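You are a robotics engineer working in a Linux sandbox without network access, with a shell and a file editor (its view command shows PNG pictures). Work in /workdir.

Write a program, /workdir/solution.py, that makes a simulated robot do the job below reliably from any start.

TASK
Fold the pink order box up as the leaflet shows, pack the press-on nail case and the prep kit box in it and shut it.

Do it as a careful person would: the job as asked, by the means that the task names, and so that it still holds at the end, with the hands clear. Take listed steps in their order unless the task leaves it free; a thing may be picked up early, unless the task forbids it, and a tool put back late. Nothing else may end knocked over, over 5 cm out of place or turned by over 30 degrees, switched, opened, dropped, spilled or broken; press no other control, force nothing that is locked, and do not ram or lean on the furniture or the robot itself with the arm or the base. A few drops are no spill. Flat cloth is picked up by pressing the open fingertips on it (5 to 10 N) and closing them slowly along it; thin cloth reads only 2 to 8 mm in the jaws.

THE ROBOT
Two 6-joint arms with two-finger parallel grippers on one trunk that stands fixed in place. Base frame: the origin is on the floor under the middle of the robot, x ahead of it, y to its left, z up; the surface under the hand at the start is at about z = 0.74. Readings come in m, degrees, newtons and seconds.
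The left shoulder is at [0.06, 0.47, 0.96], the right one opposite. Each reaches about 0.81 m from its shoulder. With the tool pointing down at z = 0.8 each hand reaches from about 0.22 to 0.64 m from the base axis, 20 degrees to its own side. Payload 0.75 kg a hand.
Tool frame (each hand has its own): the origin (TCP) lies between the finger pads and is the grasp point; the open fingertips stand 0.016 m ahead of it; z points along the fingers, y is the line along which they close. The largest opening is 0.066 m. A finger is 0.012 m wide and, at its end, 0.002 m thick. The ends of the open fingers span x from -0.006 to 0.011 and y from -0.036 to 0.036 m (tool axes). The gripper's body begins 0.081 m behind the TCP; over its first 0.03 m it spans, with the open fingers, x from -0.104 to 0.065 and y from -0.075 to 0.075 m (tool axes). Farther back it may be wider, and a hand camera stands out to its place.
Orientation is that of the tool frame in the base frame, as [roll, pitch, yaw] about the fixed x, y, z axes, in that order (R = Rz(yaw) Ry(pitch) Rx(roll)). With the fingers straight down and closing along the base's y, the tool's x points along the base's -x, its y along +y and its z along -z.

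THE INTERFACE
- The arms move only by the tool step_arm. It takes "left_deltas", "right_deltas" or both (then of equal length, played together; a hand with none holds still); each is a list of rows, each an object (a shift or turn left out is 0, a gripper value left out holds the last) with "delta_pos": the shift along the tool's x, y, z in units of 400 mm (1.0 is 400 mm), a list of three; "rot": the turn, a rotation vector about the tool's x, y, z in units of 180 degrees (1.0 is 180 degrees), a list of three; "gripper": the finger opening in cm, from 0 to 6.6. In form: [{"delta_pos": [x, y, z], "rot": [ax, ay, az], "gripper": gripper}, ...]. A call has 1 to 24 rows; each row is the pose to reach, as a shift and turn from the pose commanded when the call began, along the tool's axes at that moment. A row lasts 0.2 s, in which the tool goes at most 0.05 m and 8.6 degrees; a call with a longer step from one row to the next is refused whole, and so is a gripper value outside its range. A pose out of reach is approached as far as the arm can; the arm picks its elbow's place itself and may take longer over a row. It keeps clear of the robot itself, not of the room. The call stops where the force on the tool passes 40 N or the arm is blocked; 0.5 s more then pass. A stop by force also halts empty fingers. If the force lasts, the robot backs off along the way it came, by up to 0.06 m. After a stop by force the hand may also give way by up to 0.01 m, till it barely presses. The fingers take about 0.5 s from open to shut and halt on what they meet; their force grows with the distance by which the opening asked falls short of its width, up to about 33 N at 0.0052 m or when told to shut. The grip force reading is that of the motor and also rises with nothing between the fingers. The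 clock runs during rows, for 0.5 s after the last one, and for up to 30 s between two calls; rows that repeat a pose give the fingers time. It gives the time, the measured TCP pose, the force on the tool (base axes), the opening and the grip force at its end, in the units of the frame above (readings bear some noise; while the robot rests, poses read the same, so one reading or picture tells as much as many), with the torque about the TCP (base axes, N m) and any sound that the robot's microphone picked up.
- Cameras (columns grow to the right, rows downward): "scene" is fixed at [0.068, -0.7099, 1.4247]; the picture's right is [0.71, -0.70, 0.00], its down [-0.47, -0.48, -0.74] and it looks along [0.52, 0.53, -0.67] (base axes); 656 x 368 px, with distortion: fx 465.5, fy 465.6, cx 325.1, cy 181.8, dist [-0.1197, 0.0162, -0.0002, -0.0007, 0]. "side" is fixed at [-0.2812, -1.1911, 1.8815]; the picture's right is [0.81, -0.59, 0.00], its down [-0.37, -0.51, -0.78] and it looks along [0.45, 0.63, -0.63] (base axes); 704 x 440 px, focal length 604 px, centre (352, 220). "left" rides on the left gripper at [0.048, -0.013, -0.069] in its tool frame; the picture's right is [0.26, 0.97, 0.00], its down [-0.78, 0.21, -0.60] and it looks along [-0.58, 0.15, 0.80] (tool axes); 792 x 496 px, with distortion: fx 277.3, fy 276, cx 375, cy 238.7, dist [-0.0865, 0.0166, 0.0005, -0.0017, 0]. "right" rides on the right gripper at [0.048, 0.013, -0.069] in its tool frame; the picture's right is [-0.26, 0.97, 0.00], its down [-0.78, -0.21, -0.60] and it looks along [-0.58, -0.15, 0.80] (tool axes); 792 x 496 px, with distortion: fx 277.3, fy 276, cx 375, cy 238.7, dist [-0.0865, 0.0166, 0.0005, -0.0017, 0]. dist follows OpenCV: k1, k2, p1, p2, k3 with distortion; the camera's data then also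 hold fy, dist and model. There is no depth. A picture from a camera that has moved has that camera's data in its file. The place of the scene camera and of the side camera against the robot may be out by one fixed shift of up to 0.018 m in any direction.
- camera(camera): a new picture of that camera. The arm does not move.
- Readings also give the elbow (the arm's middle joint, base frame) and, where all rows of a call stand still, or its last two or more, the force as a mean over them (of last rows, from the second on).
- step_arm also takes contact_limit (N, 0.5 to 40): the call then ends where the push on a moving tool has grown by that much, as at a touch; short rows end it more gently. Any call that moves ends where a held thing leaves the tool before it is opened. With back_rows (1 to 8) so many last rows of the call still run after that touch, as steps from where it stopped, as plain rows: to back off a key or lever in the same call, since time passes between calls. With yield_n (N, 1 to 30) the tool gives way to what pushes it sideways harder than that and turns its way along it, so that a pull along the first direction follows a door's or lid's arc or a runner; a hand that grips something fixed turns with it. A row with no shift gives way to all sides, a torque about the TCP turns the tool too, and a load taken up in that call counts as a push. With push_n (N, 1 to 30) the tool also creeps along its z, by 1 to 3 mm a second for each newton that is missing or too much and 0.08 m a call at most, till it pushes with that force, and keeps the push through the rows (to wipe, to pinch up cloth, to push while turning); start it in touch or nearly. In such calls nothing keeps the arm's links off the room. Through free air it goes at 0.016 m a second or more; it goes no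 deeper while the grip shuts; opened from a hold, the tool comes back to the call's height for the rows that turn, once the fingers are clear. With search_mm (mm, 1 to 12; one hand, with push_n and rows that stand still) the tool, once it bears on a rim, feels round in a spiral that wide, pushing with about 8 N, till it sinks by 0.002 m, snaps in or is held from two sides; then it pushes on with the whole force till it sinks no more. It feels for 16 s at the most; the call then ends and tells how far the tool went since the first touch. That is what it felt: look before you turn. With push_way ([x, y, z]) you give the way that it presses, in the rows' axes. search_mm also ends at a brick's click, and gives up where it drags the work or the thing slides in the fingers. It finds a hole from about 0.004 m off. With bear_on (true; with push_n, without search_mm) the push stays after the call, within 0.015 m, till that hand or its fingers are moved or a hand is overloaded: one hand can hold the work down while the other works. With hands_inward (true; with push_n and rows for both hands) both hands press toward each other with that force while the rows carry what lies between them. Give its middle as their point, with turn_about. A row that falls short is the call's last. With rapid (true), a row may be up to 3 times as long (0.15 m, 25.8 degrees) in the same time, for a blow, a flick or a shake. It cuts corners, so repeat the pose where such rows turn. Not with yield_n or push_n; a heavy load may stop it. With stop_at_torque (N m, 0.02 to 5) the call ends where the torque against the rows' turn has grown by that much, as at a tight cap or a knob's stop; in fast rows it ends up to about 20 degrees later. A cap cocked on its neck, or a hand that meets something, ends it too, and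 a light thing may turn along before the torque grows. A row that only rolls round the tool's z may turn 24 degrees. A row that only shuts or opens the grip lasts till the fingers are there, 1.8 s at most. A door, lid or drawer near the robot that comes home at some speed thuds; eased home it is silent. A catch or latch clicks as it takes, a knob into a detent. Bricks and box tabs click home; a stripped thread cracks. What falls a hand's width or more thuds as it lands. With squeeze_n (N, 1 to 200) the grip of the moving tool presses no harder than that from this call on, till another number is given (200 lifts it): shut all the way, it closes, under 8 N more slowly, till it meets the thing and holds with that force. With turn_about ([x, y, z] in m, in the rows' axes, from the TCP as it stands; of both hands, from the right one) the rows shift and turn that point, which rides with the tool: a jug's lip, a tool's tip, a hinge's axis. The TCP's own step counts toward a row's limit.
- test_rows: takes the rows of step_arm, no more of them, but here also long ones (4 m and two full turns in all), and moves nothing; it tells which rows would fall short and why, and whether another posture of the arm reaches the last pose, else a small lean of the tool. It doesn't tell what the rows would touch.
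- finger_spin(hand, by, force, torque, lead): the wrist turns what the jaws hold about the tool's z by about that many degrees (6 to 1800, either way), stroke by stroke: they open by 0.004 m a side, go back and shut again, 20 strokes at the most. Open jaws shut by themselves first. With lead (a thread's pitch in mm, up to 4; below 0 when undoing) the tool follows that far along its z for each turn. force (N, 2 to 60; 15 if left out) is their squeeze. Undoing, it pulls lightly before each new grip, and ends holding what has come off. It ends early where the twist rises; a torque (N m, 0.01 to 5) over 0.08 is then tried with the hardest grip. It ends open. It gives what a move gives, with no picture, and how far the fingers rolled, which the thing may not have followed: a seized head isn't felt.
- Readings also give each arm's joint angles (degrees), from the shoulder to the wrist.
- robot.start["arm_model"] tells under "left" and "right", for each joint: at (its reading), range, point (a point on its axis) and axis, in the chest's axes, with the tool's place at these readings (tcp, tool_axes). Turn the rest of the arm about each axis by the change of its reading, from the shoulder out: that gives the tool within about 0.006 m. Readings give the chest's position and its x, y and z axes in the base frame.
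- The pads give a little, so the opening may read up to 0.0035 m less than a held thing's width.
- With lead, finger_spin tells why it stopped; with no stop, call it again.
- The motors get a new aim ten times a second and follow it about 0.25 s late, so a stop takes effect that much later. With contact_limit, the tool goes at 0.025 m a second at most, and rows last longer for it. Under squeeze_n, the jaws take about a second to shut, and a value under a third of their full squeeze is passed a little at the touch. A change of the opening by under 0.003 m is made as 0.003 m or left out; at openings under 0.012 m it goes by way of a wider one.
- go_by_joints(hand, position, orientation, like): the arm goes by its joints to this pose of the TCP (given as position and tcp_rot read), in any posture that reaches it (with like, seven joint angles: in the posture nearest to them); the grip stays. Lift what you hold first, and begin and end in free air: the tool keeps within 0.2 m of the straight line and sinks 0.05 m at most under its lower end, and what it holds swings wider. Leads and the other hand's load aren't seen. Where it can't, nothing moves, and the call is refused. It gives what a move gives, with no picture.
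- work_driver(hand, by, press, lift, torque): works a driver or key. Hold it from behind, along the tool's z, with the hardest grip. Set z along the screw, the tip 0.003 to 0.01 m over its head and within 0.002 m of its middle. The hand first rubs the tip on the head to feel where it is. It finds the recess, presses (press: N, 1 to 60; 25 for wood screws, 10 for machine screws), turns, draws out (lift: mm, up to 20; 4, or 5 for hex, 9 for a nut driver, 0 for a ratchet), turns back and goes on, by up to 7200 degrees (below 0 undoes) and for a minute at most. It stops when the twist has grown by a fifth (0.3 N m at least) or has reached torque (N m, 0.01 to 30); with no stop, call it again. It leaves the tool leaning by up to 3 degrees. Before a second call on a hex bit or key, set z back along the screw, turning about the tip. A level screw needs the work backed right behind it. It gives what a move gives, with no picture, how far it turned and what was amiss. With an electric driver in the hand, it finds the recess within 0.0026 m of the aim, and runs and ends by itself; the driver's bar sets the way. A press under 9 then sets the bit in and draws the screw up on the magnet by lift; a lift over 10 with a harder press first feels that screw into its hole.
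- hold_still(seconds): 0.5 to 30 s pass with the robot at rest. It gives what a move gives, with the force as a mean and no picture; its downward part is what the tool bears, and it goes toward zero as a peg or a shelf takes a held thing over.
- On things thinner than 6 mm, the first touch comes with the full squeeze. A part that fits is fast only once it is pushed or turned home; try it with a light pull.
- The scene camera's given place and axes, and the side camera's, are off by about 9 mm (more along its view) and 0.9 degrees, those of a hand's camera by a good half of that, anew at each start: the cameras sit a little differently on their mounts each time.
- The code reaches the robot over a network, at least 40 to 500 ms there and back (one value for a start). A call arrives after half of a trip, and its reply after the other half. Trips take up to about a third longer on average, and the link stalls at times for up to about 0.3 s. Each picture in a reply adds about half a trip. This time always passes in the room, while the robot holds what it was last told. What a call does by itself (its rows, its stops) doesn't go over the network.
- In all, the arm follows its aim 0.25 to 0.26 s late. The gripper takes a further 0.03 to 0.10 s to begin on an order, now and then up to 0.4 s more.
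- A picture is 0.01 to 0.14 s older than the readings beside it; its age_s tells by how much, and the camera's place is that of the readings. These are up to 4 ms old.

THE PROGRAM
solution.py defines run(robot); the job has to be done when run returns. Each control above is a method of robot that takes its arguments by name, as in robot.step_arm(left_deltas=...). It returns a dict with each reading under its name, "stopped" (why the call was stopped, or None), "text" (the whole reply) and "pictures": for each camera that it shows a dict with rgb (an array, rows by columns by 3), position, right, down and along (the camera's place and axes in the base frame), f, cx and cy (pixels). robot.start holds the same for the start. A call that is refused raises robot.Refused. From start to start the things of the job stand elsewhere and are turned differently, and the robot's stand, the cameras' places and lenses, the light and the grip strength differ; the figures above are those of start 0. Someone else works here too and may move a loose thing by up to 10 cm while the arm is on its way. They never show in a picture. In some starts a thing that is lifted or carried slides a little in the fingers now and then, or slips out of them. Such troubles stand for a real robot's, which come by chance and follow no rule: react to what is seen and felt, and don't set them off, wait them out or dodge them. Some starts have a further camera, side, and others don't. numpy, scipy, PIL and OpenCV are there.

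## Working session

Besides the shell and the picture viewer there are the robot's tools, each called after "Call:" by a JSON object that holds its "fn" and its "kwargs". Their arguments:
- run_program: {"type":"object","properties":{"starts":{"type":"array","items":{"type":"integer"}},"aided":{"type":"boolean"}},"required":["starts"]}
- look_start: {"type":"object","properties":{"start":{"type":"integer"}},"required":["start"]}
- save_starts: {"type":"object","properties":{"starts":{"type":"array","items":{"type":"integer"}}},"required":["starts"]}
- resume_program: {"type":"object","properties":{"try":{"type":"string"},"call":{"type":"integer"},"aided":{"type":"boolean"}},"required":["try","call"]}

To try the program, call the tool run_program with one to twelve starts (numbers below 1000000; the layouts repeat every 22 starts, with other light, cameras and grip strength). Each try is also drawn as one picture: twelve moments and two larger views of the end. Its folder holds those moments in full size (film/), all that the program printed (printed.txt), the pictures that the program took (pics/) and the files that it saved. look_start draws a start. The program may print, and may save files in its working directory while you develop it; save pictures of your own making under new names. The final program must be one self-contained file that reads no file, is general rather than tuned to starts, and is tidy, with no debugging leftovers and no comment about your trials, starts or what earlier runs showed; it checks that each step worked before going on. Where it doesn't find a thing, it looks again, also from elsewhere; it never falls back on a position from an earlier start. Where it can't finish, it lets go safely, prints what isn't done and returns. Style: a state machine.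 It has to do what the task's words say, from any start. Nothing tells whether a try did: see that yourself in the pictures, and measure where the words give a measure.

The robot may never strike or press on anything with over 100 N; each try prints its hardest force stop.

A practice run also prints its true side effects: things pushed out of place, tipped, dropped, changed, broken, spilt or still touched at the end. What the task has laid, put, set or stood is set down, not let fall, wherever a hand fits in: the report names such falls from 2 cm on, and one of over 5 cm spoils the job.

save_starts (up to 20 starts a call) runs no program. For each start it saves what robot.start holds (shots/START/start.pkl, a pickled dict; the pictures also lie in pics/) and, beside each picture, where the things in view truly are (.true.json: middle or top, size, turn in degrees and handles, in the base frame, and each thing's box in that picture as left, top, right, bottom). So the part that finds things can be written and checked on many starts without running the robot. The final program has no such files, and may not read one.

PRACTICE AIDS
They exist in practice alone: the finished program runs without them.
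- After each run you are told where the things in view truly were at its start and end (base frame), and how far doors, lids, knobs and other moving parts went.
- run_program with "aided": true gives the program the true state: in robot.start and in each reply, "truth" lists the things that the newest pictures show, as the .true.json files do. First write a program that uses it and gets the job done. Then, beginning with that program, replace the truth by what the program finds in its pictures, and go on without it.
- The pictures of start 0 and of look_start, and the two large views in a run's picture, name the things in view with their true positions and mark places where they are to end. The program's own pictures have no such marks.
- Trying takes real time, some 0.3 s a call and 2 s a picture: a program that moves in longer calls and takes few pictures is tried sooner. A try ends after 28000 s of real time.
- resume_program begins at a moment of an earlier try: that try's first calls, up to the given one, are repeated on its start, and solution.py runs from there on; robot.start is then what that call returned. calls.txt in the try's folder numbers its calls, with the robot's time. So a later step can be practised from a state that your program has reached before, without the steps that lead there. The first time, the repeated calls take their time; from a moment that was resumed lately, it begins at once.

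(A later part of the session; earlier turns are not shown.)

```bash
cd /workdir; sed -n 1,260p dev/steps.py
```

```text
from rig import *
from geo import pt,frames
H={1:'left',-1:'right'}
def O(s,tilt,spin=0,az=90): return ori(-s*az,tilt,-s*spin)
def tb(g,fresh=None):
    if fresh: g.pic(fresh); tr=g.tr
    else: tr=g.last['truth']
    for t in tr:
        if t['name']=='pink order box': g.B=T(Rz(t['yaw']+90),[t['centre'][0],t['centre'][1],0.74])
def wait(g,sec):
    g.last=g.r.hold_still(seconds=sec); g.n+=1
    for A in g.arm.values(): A.read(g.last)
def up(g,h,dz=0.06,dv=0.0,**kw):
    G=inv(g.B)@g.arm[h].goal(); g.go(**{h:T(None,[0,dv,dz])@G},**kw)
def angle(g,n): return [t['now'] for t in g.last['truth'] if t['name'].endswith(n)][0]
def hold(g,s,u,v,tilt=20,spin=0,F=11,az=90,z=0.0025):
    h=H[s]; R=O(s,tilt,spin,az); z=z+0.0048*np.sin(np.radians(tilt))+0.001
    g.go(**{h:[at([u,v+s*0.02,0.10],R),at([u,v,0.02],R)]},grip={h:0.0})
    g.go(**{h:[at([u,v,z],R),(at([u,v,z],R),[0,0,-F])]},dp=0.008,hold=1,free=False); g.say('hold',h)
def park(g,s,v=0.2,u=0.0,z=0.13):
    h=H[s]; p=g.tip(h); R=(inv(g.B)@g.arm[h].goal())[:3,:3]
    g.go(**{h:[at([p[0],p[1]+s*0.01,max(p[2],0.085)],R),at([u,s*v,z],O(s,35,45))]})
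def shift(g,h,d): return T(None,d)@inv(g.B)@g.arm[h].goal()
def bite(g,s,E,n,tilt=20,az=90,F=8):
    """lower fingertip against the cut edge at E (n: inward)"""
    h=H[s]; R=O(s,tilt,90,az); y=s*0.015; E=np.array([E[0],E[1],0]); n=np.array([n[0],n[1],0])
    P=lambda d,z: at(E+n*d+[0,0,z],R,y)
    g.go(**{h:[P(-0.03,0.08),P(-0.015,0.02),P(-0.007,0.008)]},grip={h:0.03},hold=1)
    g.go(**{h:P(-0.005,-0.002)},dp=0.004,hold=1,free=False); p=g.tip(h,y); z0=max(p[2],0.001)
    g.go(**{h:P(0.009,z0)},dp=0.004,hold=1,free=False); q=g.tip(h,y); d=(q-E)@n
    print('bite',h,'down',((p-E)@n*1000).round(1),round(z0*1000,1),'then',(d*1000).round(1),(q[2]*1000).round(1),g.truth())
    return R,y,z0
def side(g,s,amax=138,dwell=20):
    h=H[s]; S='side'+('L' if s>0 else 'R'); g.skip=(S,'fear'+S[-1],'bear'+S[-1]); tb(g); R,y,z0=bite(g,s,(0,s*0.144),(0,-s))
    def arc(a,r,t,F=0): a=np.radians(a); d=np.array([0,s*np.cos(a),np.sin(a)]); return (at([0,s*0.0865,z0]+r*d,O(s,t,90),y),-F*d)
    g.go(**{h:[arc(a,0.0565,20,6.5) for a in np.arange(3,34,5)]},hold=1,free=False); g.say('lift',h,y)
    g.go(**{h:[arc(33,0.058,20),arc(30,0.07,22),arc(12,0.07,28),arc(2.5,0.064,32)]},hold=1,free=False); print('drop',g.truth())
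    g.go(**{h:[arc(*k) for k in((3,.056,32),(5,.05,32),(14,.047,32),(25,.046,32),(37,.045,32),(50,.045,32),(62,.045,34))]},hold=1,free=False); g.say('under',h,y)
    if angle(g,h+' side')<30 and g.r: raise SystemExit
    g.go(**{h:[arc(a,0.045,t) for a,t in zip(np.linspace(70,amax,8),np.linspace(35,45,8))]},hold=1,free=False); g.say('over',h,y)
    wait(g,dwell)
    g.go(**{h:[arc(a,0.045,45) for a in np.linspace(amax,55,6)]+[arc(45,0.09,45)]},hold=1,free=False); print('rest',g.truth()); g.ang[S]=88; g.skip=()
def ear(g,s,k,amax=135,dwell=3,sa=88):
    h=H[s]; S='L' if s>0 else 'R'; e=('f' if k<0 else 'b')+'ear'+S; R=O(s,22,25*k); g.skip=(e,)
    P=lambda a,off,dz=0:at(pt({'side'+S:sa,e:a},e,k*103,s*128,-off)+[0,0,dz],R)
    g.go(**{h:[P(0,30,0.05),P(0,30)]},grip={h:0.0})
    g.go(**{h:[P(a,10) for a in np.linspace(0,amax,12)]},hold=1,free=False); print('ear',g.truth())
    wait(g,dwell)
    g.go(**{h:[P(a,10) for a in np.linspace(amax,55,6)]+[P(45,12,0.05)]},free=False); print(' rest',g.truth()); g.ang[e]=80; g.skip=()
NAME={'sideL':'left side','sideR':'right side','front':'front wall','back':'back wall','wingL':'left lid wing','wingR':'right lid wing','flap':'lid flap'}
def lift(g,s,pan,E,n,p=0.012,amax=25,tilt=20,az=90):
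    h=H[s]; R=O(s,tilt,90,az); y=s*0.015; e=np.array([E[0],E[1],0])/1000; n=np.array([n[0],n[1],0.]); tb(g); Z=np.array([0,0,1.])
    P=lambda d,z: at(e+n*d+[0,0,z],R,y)
    g.go(**{h:[P(-0.03,0.07),P(-0.015,0.02),P(-0.008,0.008)]},grip={h:0.03},hold=1)
    g.go(**{h:P(-0.007,-0.002)},dp=0.004,hold=1,free=False); q=g.tip(h,y); z0=max(q[2],0.001); o=[f'{(q-e)@n*1000:.1f} z{z0*1000:.1f}']
    g.go(**{h:P(0.010,z0)},dp=0.004,hold=1,free=False); q=g.tip(h,y); o+=[f'{(q-e)@n*1000:.1f} z{q[2]*1000:.1f}|']
    arc=lambda a:pt({pan:a},pan,*E)+Z*(z0-0.00125)
    lead=0.003
    for a in (amax*0.45,amax*0.8,amax):
        g.go(**{h:at(arc(a)+n*p+Z*lead,R,y)},dp=0.0017,hold=1,free=False); r=g.tip(h,y)-arc(a); lead=np.clip(lead-r[2],0,0.02); o.append(f'{angle(g,NAME[pan]):.0f}({r@n*1000:.1f},{r[2]*1000:.1f})')
    g.go(**{h:[at(arc(amax)-n*0.003,R,y),at(arc(amax)-n*0.015,R,y)]},dp=0.006,free=False)
    print(pan,h[0],*o,'rest',angle(g,NAME[pan]),g.truth().split(' t')[0])
    return z0
def over(g,s,pan,u,v0,L,z0,amax=138,dwell=20,az=90):
    h=H[s]; y=s*0.015; r0=L-0.012
    def arc(a,r,t): a=np.radians(a); return at([u,s*(v0+r*np.cos(a)),z0+r*np.sin(a)],O(s,t,90,az),y)
    g.go(**{h:[arc(12,L+.012,28),arc(1.5,L+.008,32)]},hold=1)
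    g.go(**{h:[arc(*k) for k in((1.5,L,32),(3,L-.007,32),(12,r0+.002,32),(25,r0+.001,32),(37,r0,32),(50,r0,32),(62,r0,34))]},dp=0.006,hold=1,free=False); g.say('under',h,y)
    if angle(g,NAME[pan])<30 and g.r: return
    g.go(**{h:[arc(a,r0,t) for a,t in zip(np.linspace(70,amax,8),np.linspace(35,45,8))]},hold=1,free=False); g.say('over',h,y)
    wait(g,dwell)
    g.go(**{h:[arc(a,r0,45) for a in np.linspace(amax,55,6)]+[arc(45,0.09,45)]},hold=1,free=False); print('rest',g.truth()); g.ang[pan]=88
def side(g,s,**k):
    S='L' if s>0 else 'R'; g.skip=('side'+S,'fear'+S,'bear'+S); z0=lift(g,s,'side'+S,(0,144*s),(0,-s)); over(g,s,'side'+S,0,0.0855,0.0585,z0,**k); g.skip=()
def lift(g,s,pan,E,n,N=15,amax=26,tilt=10,az=90):
    h=H[s]; R=O(s,tilt,90,az); y=s*0.015; e=np.array([E[0],E[1],0])/1000; n=np.array([n[0],n[1],0.]); tb(g); Z=np.array([0,0,1.])
    P=lambda d,z: at(e+n*d+[0,0,z],R,y)
    g.go(**{h:[P(-0.025,0.07),P(-0.015,0.02),P(-0.008,0.008)]},grip={h:0.03},hold=1)
    g.go(**{h:P(-0.007,-0.002)},dp=0.004,hold=1,free=False); q=g.tip(h,y); z0=max(q[2],0.001); o=[f'{(q-e)@n*1000:.1f} z{z0*1000:.1f}']
    g.go(**{h:P(0.010,z0)},dp=0.004,hold=1,free=False); q=g.tip(h,y); d=(q-e)@n; o+=[f'{d*1000:.1f} z{q[2]*1000:.1f}|']
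    arc=lambda a:pt({pan:a},pan,*E)+Z*(z0-0.00125)+n*d
    W=lambda a,N,dz=0:(at(arc(a)+Z*dz,R,y),N*(n*np.cos(np.radians(a))-Z*np.sin(np.radians(a))))
    g.go(**{h:[(P(0.007,z0-0.001),n*N/2),W(0,N,-0.002)]},dp=0.004,free=False)
    for a in (amax*0.45,amax*0.8,amax):
        g.go(**{h:W(a,N)},dp=0.0025,free=False); r=g.tip(h,y)-arc(a); o.append(f'{angle(g,NAME[pan]):.0f}({r@n*1000:.1f},{r[2]*1000:.1f})')
    g.go(**{h:[W(amax,0),at(arc(amax)-n*0.015,R,y)]},dp=0.006,free=False)
    print(pan,h[0],*o,'rest',angle(g,NAME[pan]),g.truth().split(' t')[0])
    return z0
def drag(g,s,d,F=7,mu=0.4):
    h=H[s]; G=inv(g.B)@g.arm[h].goal(); d=g.B[:3,:3].T@np.array([d[0],d[1],0.]); B0=g.B.copy()
    g.go(**{h:[(G,[0,0,-F]),(T(None,d)@G,unit(d)*mu*F+[0,0,-F]),(T(None,d)@G,[0,0,-11])]},dp=0.008,hold=1,free=False)
    if g.r is None: g.B=g.B@T(None,d)
    tb(g); print('drag',1000*(g.B-B0)[:2,3],g.truth(),1000*g.tip(h))
def ear(g,s,k,amax=150,dwell=10,sa=85):
    h=H[s]; S='L' if s>0 else 'R'; e=('f' if k<0 else 'b')+'ear'+S; R=O(s,22,25*k); g.skip=(e,); tb(g)
    P=lambda a,off,dz=0:at(pt({'side'+S:sa,e:a},e,k*103,s*128,-off)+[0,0,dz],R)
    g.go(**{h:[P(0,30,0.05),P(0,30)]},grip={h:0.0})
    g.go(**{h:[P(a,9) for a in np.linspace(0,amax,12)]},hold=1,free=False); print('ear',g.err(h),g.truth())
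    wait(g,dwell)
    g.go(**{h:[P(a,9) for a in np.linspace(amax,55,6)]+[P(45,12,0.05)]},free=False); print(' rest',g.truth()); g.ang[e]=80; g.skip=()
def earpose(s,k,a,sa=88,r=44,z=32,lean=8,dz=0.0):
    S='L' if s>0 else 'R'; e=('f' if k<0 else 'b')+'ear'+S; F=frames({'side'+S:sa,e:a})[e]
    out=F[:3,:3]@[k,0,0]; upv=F[:3,:3]@[0,s,0]; l=np.radians(lean)
    R=toolR(-upv*np.cos(l)+out*np.sin(l),-out)
    return at(pt({'side'+S:sa,e:a},e,k*(63.3+r),s*(86.5+z))+[0,0,dz],R)
def ear(g,s,k,amax=145,dwell=10,sa=86,lean=8,F=12):
    h=H[s]; S='L' if s>0 else 'R'; e=('f' if k<0 else 'b')+'ear'+S; g.skip=(e,); tb(g); sa0=angle(g,h+' side') if g.r else 83
    P=lambda a,dz=0,sa=sa:earpose(s,k,a,sa,lean=lean,dz=dz)
    g.go(**{h:[P(0,0.06,sa0),P(0,0,sa0)]},grip={h:0.025},hold=1)
    g.go(**{h:P(0,0,sa0)},grip={h:0.0},hold=4,squeeze_n=F,free=False); o=[]
    for a0,a1 in((0,30),(30,90),(90,amax)):
        g.go(**{h:[P(a) for a in np.linspace(a0,a1,7)[1:]]},hold=1,free=False); o.append(f'{g.err(h)} {g.truth()}')
    print('ear',*o,sep='\n  ')
    wait(g,dwell)
    g.go(**{h:[P(a) for a in np.linspace(amax,85,6)]},free=False)
    g.go(**{h:P(85)},grip={h:0.025},hold=3,free=False)
    g.go(**{h:P(85,0.06)},free=False); print(' rest',g.truth()); g.ang[e]=80; g.skip=()
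def carry(g,s,x,y,yaw,u=0.0,lift=0.002):
    h=H[s]; tb(g); S='side'+h[0].upper(); g.skip=(S,); sa=angle(g,h+' side') if g.r else 83
    F=frames({S:sa})[S]; R=toolR(-F[:3,:3]@[0,s,0],[-1,0,0]); P=lambda dz:at(pt({S:sa},S,u,s*(86.5+34))+[0,0,dz],R)
    g.go(**{h:[P(0.06),P(0)]},grip={h:0.025},hold=1)
    g.go(**{h:P(0)},grip={h:0.0},hold=4,squeeze_n=15,free=False)
    B0=g.B.copy(); B1=T(Rz(yaw),[x,y,0.74])
    g.go(**{h:[interp(B0,B1,f)@P(lift) for f in np.linspace(0,1,20)]+[B1@P(0)]},box=False,hold=1,dr=4,free=False); g.B=B1
    g.go(**{h:P(0)},grip={h:0.025},hold=3,free=False); g.go(**{h:P(0.06)}); print('carried',g.truth()); g.skip=()
def away(g,s,y=0.2,x=0.33,z=0.90):
    h=H[s]; G=g.arm[h].goal(); p=(G@np.r_[TIP,1])[:3]
    g.go(**{h:[T(None,[0,s*0.01,max(0,0.83-p[2])])@G,at([x,s*y,z],O(s,25,60))]},box=False)
def angs(g,*n): return '/'.join(f'{angle(g,k):.0f}' for k in n) if g.r else ''
def hold2(g,s,u,v,tilt,spin,az,F=11):
    h=H[s]; R=O(s,tilt,spin,az); z=0.0035+0.0048*np.sin(np.radians(tilt)); tb(g)
    g.go(**{h:[at([u,v,0.10],R),at([u,v,0.02],R)]},grip={h:0.0})
    g.go(**{h:[at([u,v,z],R),(at([u,v,z],R),[0,0,-F])]},dp=0.008,hold=1,free=False); g.say('hold',h)
def edge(g,s,E,n,az,names,N=7,zs=(8,16,24,32,40),tilt=10,pull=0.008):
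    h=H[s]; R=O(s,tilt,90,az); y=s*0.015; e=np.array([E[0],E[1],0])/1000; n=np.array([n[0],n[1],0.]); tb(g); Z=np.array([0,0,1.])
    P=lambda d,z: at(e+n*d+[0,0,z],R,y)
    g.go(**{h:[P(-0.02,0.07),P(-0.015,0.02),P(-0.009,0.008)]},grip={h:0.03},hold=1)
    g.go(**{h:P(-0.008,-0.002)},dp=0.004,hold=1,free=False); q=g.tip(h,y); z0=max(q[2],0.001); o=[f'{(q-e)@n*1000:.1f} z{z0*1000:.1f}']
    g.go(**{h:P(0.007,z0)},dp=0.004,hold=1,free=False); q=g.tip(h,y); d=(q-e)@n; o+=[f'{d*1000:.1f} z{q[2]*1000:.1f}|']
    for z in np.array(zs)/1000:
        dd=d+pull*(z/0.04)**2; g.go(**{h:(P(dd,z0+z),n*N+Z*min(2,z*100))},dp=0.0025,free=False); q=g.tip(h,y); o.append(f'{angs(g,*names)}({(q-e)@n*1000:.0f},{(q[2]-z0)*1000:.0f})')
    g.go(**{h:[P(dd,z0+z),P(-0.015,z0+z)]},dp=0.006,free=False)
    print(*o,'rest',angs(g,*names),g.truth().split(' t')[0]); return z0
FW=('front wall','wall top','inner wall'); BW=('back wall','box lid','lid flap')
def fw(a,psi): return {'front':a,'top':psi/2,'inner':psi/2}
def chain_lift(g,s,pan,E,n,az,names,angf,amax=24,N=6,tilt=10,v=0):
    h=H[s]; R=O(s,tilt,90,az); y=s*0.015; e=np.array([E[0],E[1],0])/1000; n=np.array([n[0],n[1],0.]); tb(g); Z=np.array([0,0,1.])
    P=lambda d,z: at(e+n*d+[0,0,z],R,y)
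    g.go(**{h:[P(-0.02,0.07),P(-0.015,0.02),P(-0.009,0.008)]},grip={h:0.03},hold=1)
    g.go(**{h:P(-0.008,-0.002)},dp=0.004,hold=1,free=False); q=g.tip(h,y); z0=max(q[2],0.001); o=[f'{(q-e)@n*1000:.1f} z{z0*1000:.1f}']
    g.go(**{h:P(0.007,z0)},dp=0.004,hold=1,free=False); q=g.tip(h,y); d=(q-e)@n; o+=[f'{d*1000:.1f} z{q[2]*1000:.1f}|']
    def W(a,N=N,out=0):
        A=angf(a); b=np.radians(sum(A.values())-min(22,2*a+8)); return (at(pt(A,pan,*E)+Z*(z0-0.00125)+n*(d-out),O(s,tilt,90,az),y),N*(n*np.cos(b)-Z*np.sin(b)))
    for a0,a1 in((0,.3),(.3,.6),(.6,.8),(.8,1)):
        g.go(**{h:[W(a) for a in np.linspace(a0,a1,4)[1:]*amax]},dp=0.004,free=False); o.append(angs(g,*names))
    g.go(**{h:[W(amax,0),W(amax,0,0.015)]},dp=0.006,free=False)
    print(*o,'rest',angs(g,*names),g.truth().split(' t')[0]); return z0
def fw2(a,psi,t,v=0,d=42,z0=0.0): return at(pt(fw(a,psi),'inner',-130.3-d,v,-1.25)+[0,0,z0],O(1,t,90,0),0.015)
def fw3(a,psi,t,w,v=0,d=40,off=2.5): return at(pt(fw(a,psi),'inner',-130.3-d,v,-off),O(1,t,90,0),-w/2)
def snd(g): return [f'{k}:{v}' for k,v in g.last.items() if 'sound' in k or 'heard' in k or 'microph' in k] if g.r else ''
def refold(g,s,amax=151,dw=20):
    h=H[s]; S=h[0].upper(); tb(g); g.skip=('side'+S,'fear'+S,'bear'+S)
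    def arc(a,r,t): a=np.radians(a); return at([0,s*(0.0855+r*np.cos(a)),0.0018+r*np.sin(a)],O(s,t,90),s*0.015)
    g.go(**{h:[arc(50,0.1,40),arc(50,0.046,40)]},grip={h:0.03})
    g.go(**{h:[arc(a,0.046,40) for a in np.linspace(70,amax,8)]},hold=1,free=False); a=angs(g,h+' side',h+' front ear'); wait(g,dw)
    g.go(**{h:[arc(a,0.046,40) for a in np.linspace(amax,55,8)]+[arc(50,0.1,40)]},hold=1,free=False); print('refold',a,g.truth()); g.skip=(); g.ang.update({'side'+S:91,'fear'+S:-25,'bear'+S:-25})
def ear(g,s,k,amax=147,dwell=5,sa=89,lean=8,F=12):
    h=H[s]; S='L' if s>0 else 'R'; e=('f' if k<0 else 'b')+'ear'+S; g.skip=(e,); tb(g); sa0,a0=(angle(g,h+' side'),angle(g,h+(' front' if k<0 else ' back')+' ear')) if g.r else (90,-25)
    P=lambda a,dz=0,sa=sa:earpose(s,k,a,sa,lean=lean,dz=dz)
    g.go(**{h:[P(a0,0.06,sa0),P(a0,0,sa0)]},grip={h:0.025},hold=1)
    g.go(**{h:P(a0,0,sa0)},grip={h:0.0},hold=4,squeeze_n=F,free=False)
    g.go(**{h:[P(a) for a in np.linspace(a0,amax,16)[1:]]},hold=1,free=False)
    wait(g,dwell)
    g.go(**{h:[P(a) for a in np.linspace(amax,85,6)]},free=False)
    g.go(**{h:P(85)},grip={h:0.025},hold=3,free=False)
    g.go(**{h:P(85,0.06)},free=False); print('ear',g.truth()); g.ang[e]=85; g.skip=()
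def front1(g):
    hold2(g,-1,0.033,0,15,135,180,F=14); g.skip=('front','top','inner')
    z0=chain_lift(g,1,'inner',(-186,0),(1,0),0,FW,lambda a:fw(a,min(1.6*a,20)),amax=26)
    L=lambda u,z,t:at([u,0,z],O(1,t,90,0),0.015)
    g.go(left=[L(-0.2,0.03,25),L(-0.197,z0+0.001,32)],hold=1)
    g.go(left=[L(-0.186,z0+0.001,32),L(-0.179,z0+0.002,32),fw2(8,5,32),fw2(15,8,32),fw2(30,12,32)],dp=0.006,hold=1,free=False)
    for P in([(45,14,35),(60,16,38),(75,19,42),(90,22,45)],[(90,35,45),(90,50,45),(90,65,45)],[(90,80,45),(90,92,45),(90,100,45)]):
        g.go(left=[fw2(*p) for p in P],dp=0.012,hold=1,free=False); print(g.err('left'),g.truth())
    wait(g,3)
    g.go(left=[fw2(*p) for p in((90,80,45),(80,60,45),(60,50,45),(45,45,45),(35,35,45))],free=False)
    L=lambda u,z,t,w:at([u/1000,0,z/1000],O(1,t,90,0),w/2000)
    g.go(left=[L(-150,80,45,30),L(-175,60,50,30),L(-175,27,55,66)]); print('rest',g.truth())
    G=g.arm['right'].goal(); g.go(right=[G,T(None,[0,0,0.03])@G,T(None,[0,-0.02,0.10])@G],box=False); hold2(g,-1,0.105,0,20,150,180,F=14)
def front2(g):
    L=lambda u,z,t,w:at([u/1000,0,z/1000],O(1,t,90,0),w/2000); g.skip=('front','top','inner')
    g.go(left=L(-175,27,55,66),grip={'left':0.066},hold=2)
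    for P in([(-110,30,55,66),(-85,36,55,66),(-69.5,38,55,66)],[(-69.5,38,40,60)],[(-69.5,38,25,53)],[(-69.5,38,12,47)],[(-69.5,34,0,40)],[(-69.5,24,0,27)],[(-69,22,0,17)],[(-68,20,0,9)]):
        w=P[-1][3]/1000
        g.go(left=[L(*p) for p in P],grip={'left':w if w>0.012 else 0},dp=0.008,hold=2,free=False,squeeze_n=200); print(g.err('left'),g.arm['left'].w,angs(g,*FW,'left front ear','right front ear','left side','right side'),snd(g))
    wait(g,2); print(g.truth(),snd(g)); g.ckpt('squeezed')
    G=inv(g.B)@g.arm['left'].goal(); g.go(left=G,grip={'left':0.03},hold=3); print(g.truth(),snd(g))
def front2(g):
    L=lambda u,z,t,w:at([u/1000,0,z/1000],O(1,t,90,0),w/2000); g.skip=('front','top','inner')
    g.go(left=L(-175,27,55,66),grip={'left':0.066},hold=2)
    for P in([(-110,30,55,66),(-85,36,55,66),(-70,38,55,66)],[(-70,38,40,60)],[(-70,38,25,53)],[(-70,38,12,47),(-70,34,0,47)],[(-70,20,0,40),(-70,6,0,40)],[(-69.5,6,0,28)],[(-69,6,0,20)],[(-68,6,0,9)]):
        w=P[-1][3]/1000
        g.go(left=[L(*p) for p in P],grip={'left':w if w>0.012 else 0},dp=0.008,hold=2,free=False,squeeze_n=200); print(g.err('left'),g.arm['left'].w,g.last['left_grasp_force'],g.arm['right'].F[2],angs(g,*FW,'left front ear','right front ear','left side','right side'),snd(g))
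    wait(g,2); print(g.truth(),snd(g)); g.ckpt('squeezed')
    G=inv(g.B)@g.arm['left'].goal(); g.go(left=G,grip={'left':0.03},hold=3); print(g.truth(),snd(g))
def snd(g): return [l for l in g.last['text'].split('\n') if not l.startswith(('left','right','time','chest','truth','stopped'))] if g.r else ''
def bw(b,l=0,f=0,**k): return dict(back=b,lid=l,flap=f,**k)
def flap_pose(b,l,f,depth=20,dt=0): return at(pt(bw(b,l,f),'flap',294.5-depth,0),O(-1,90-b-l-f+dt,90,180))
def angle(g,n): return ([t['now'] for t in g.last['truth'] if t['name'].endswith(n)]+[float('nan')])[0]
def angs(g,*n): return '/'.join(f'{angle(g,k):.1f}' for k in n) if g.r else ''
def angs(g,*n): return '/'.join(f'{angle(g,k):.0f}' for k in n) if g.r else ''
def snd(g): return g.last.get('heard','') if g.r else ''
def see(g):
    """pictures of the fixed cameras so that the truth lists all parts"""
    g.pic('scene'); g.pic('side')
WG=('left lid wing','right lid wing')
def back1(g):
    A=g.arm['left']; G=inv(g.B)@A.goal(); g.skip=('front','top','inner','back','lid','flap')
    P=lambda u,z,t:at([u/1000,0,z/1000],O(-1,t,90,180))
    g.go(left=[G,T(None,[0,0,0.05])@G],right=[P(330,110,40),P(325,45,65)],grip={'right':0.06},hold=1); print('up',[t['centre'] for t in g.last['truth'] if t['name'].endswith('flap')],g.truth())
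    g.go(right=P(272,45,65),hold=1)
    g.go(left=[G,(G,[0,0,-8])],right=[P(270,60,65),flap_pose(14,0,11,25)],free=False,hold=1)
    g.go(right=flap_pose(14,0,11,25),grip={'right':0},hold=5,squeeze_n=12,free=False); print('pinch',g.arm['right'].w,angs(g,*BW))
    for b0,b1 in((14,50),(50,80),(80,98)):
        g.go(right=[flap_pose(b,3,0,24) for b in np.linspace(b0,b1,6)[1:]],hold=1,free=False); print(g.err('right'),angs(g,*BW))
    wait(g,5)
    g.go(right=[flap_pose(b,3,0,24) for b in np.linspace(98,48,8)],free=False)
    g.go(right=flap_pose(48,3,0,24),grip={'right':0.06},hold=3,free=False); g.go(right=flap_pose(48,3,0,-25)); print('rest',g.truth()); g.ang.update(bw(48,3,0))
def wing_pose(s,a,b,l,r=38,u=210,lean=20,back=0):
    n='wing'+H[s][0].upper(); A=bw(b,l,0,**{n:a}); F=frames(A)[n][:3,:3]; U=F@[1,0,0]; out=F@[0,s,0]; k=np.radians(lean); z=-U*np.cos(k)-out*np.sin(k)
    return at(pt(A,n,u,s*(82+r))-z*back/1000,toolR(z,-out))
def vee(s,a,b,l,r=33,u=205,lean=30,back=0):
    F=frames(bw(b,l))['lid'][:3,:3]; U=F@[1,0,0]; k=np.radians(90+a/2); bis=F@[0,s*np.cos(k),np.sin(k)]; h=np.radians(90-a/2); le=np.radians(lean); z=-U*np.cos(le)+bis*np.sin(le)
    return at(pt(bw(b,l),'lid',u,s*82)+bis*r/1000*np.cos(h)-z*back/1000,toolR(z,bis)),(2*r*np.sin(h)+2.5)/1000
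def wing(g,s,b=46,l=2,amax=138):
    n='wing'+H[s][0].upper(); g.skip=('front','top','inner',n); W=lambda a,**k:wing_pose(s,a,b,l,**k)
    g.go(right=[W(0,back=90),W(0,back=45)],grip={'right':0.05}); g.go(right=W(0),hold=1)
    g.go(right=W(0),grip={'right':0},hold=5,squeeze_n=14,free=False); o=[g.arm['right'].w]
    for a0,a1 in((0,60),(60,110),(110,amax)):
        g.go(right=[W(a) for a in np.linspace(a0,a1,7)[1:]],hold=1,free=False); o.append(f'{g.err("right")} {angs(g,*BW,H[s]+" lid wing")}')
    wait(g,3)
    g.go(right=[W(a) for a in np.linspace(amax,78,6)],free=False); g.go(right=W(78),grip={'right':0.03},hold=3,free=False); g.go(right=W(78,back=50))
    print(n,*o,'rest',angs(g,*BW,H[s]+' lid wing')); g.ang[n]=78
def crush(g,s,b=46,l=2,dw=10):
    n='wing'+H[s][0].upper(); g.skip=('front','top','inner',n,'lid'); V=lambda a,**k:vee(s,a,b,l,**k); o=[]
    g.go(right=[V(78,back=70)[0],V(78,back=40)[0]],grip={'right':0.066}); g.go(right=V(78)[0],hold=1)
    for a in(90,105,120,135,150,170):
        G,w=V(a); g.go(right=G,grip={'right':w if w>0.012 else 0},hold=1,free=False,squeeze_n=20); o.append(angs(g,*BW,H[s]+' lid wing'))
    wait(g,dw); o.append(angs(g,H[s]+' lid wing')+f' w{g.arm["right"].w}')
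    for a in(140,115,90): G,w=V(a); g.go(right=G,grip={'right':w+0.008},free=False)
    g.go(right=[V(90)[0],V(90,back=70)[0]],grip={'right':0.066}); print(n,*o,'rest',angs(g,*BW,H[s]+' lid wing')); g.ang[n]=92
def back1(g,fmax=112):
    A=g.arm['left']; G=inv(g.B)@A.goal(); g.skip=('front','top','inner','back','lid','flap')
    P=lambda u,z,t:at([u/1000,0,z/1000],O(-1,t,90,180))
    g.go(left=[G,T(None,[0,0,0.05])@G],right=[P(330,110,40),P(325,45,65)],grip={'right':0.06},hold=1); print('up',[t['centre'] for t in g.last['truth'] if t['name'].endswith('flap')],g.truth())
    g.go(right=P(272,45,65),hold=1)
    g.go(left=[G,(G,[0,0,-8])],right=[P(270,60,65),flap_pose(14,0,11,25)],free=False,hold=1)
    g.go(right=flap_pose(14,0,11,25),grip={'right':0},hold=5,squeeze_n=12,free=False); print('pinch',g.arm['right'].w,angs(g,*BW))
    for b0,b1 in((14,50),(50,80),(80,98)):
        g.go(right=[flap_pose(b,3,0,24) for b in np.linspace(b0,b1,6)[1:]],hold=1,free=False); print(g.err('right'),angs(g,*BW))
```

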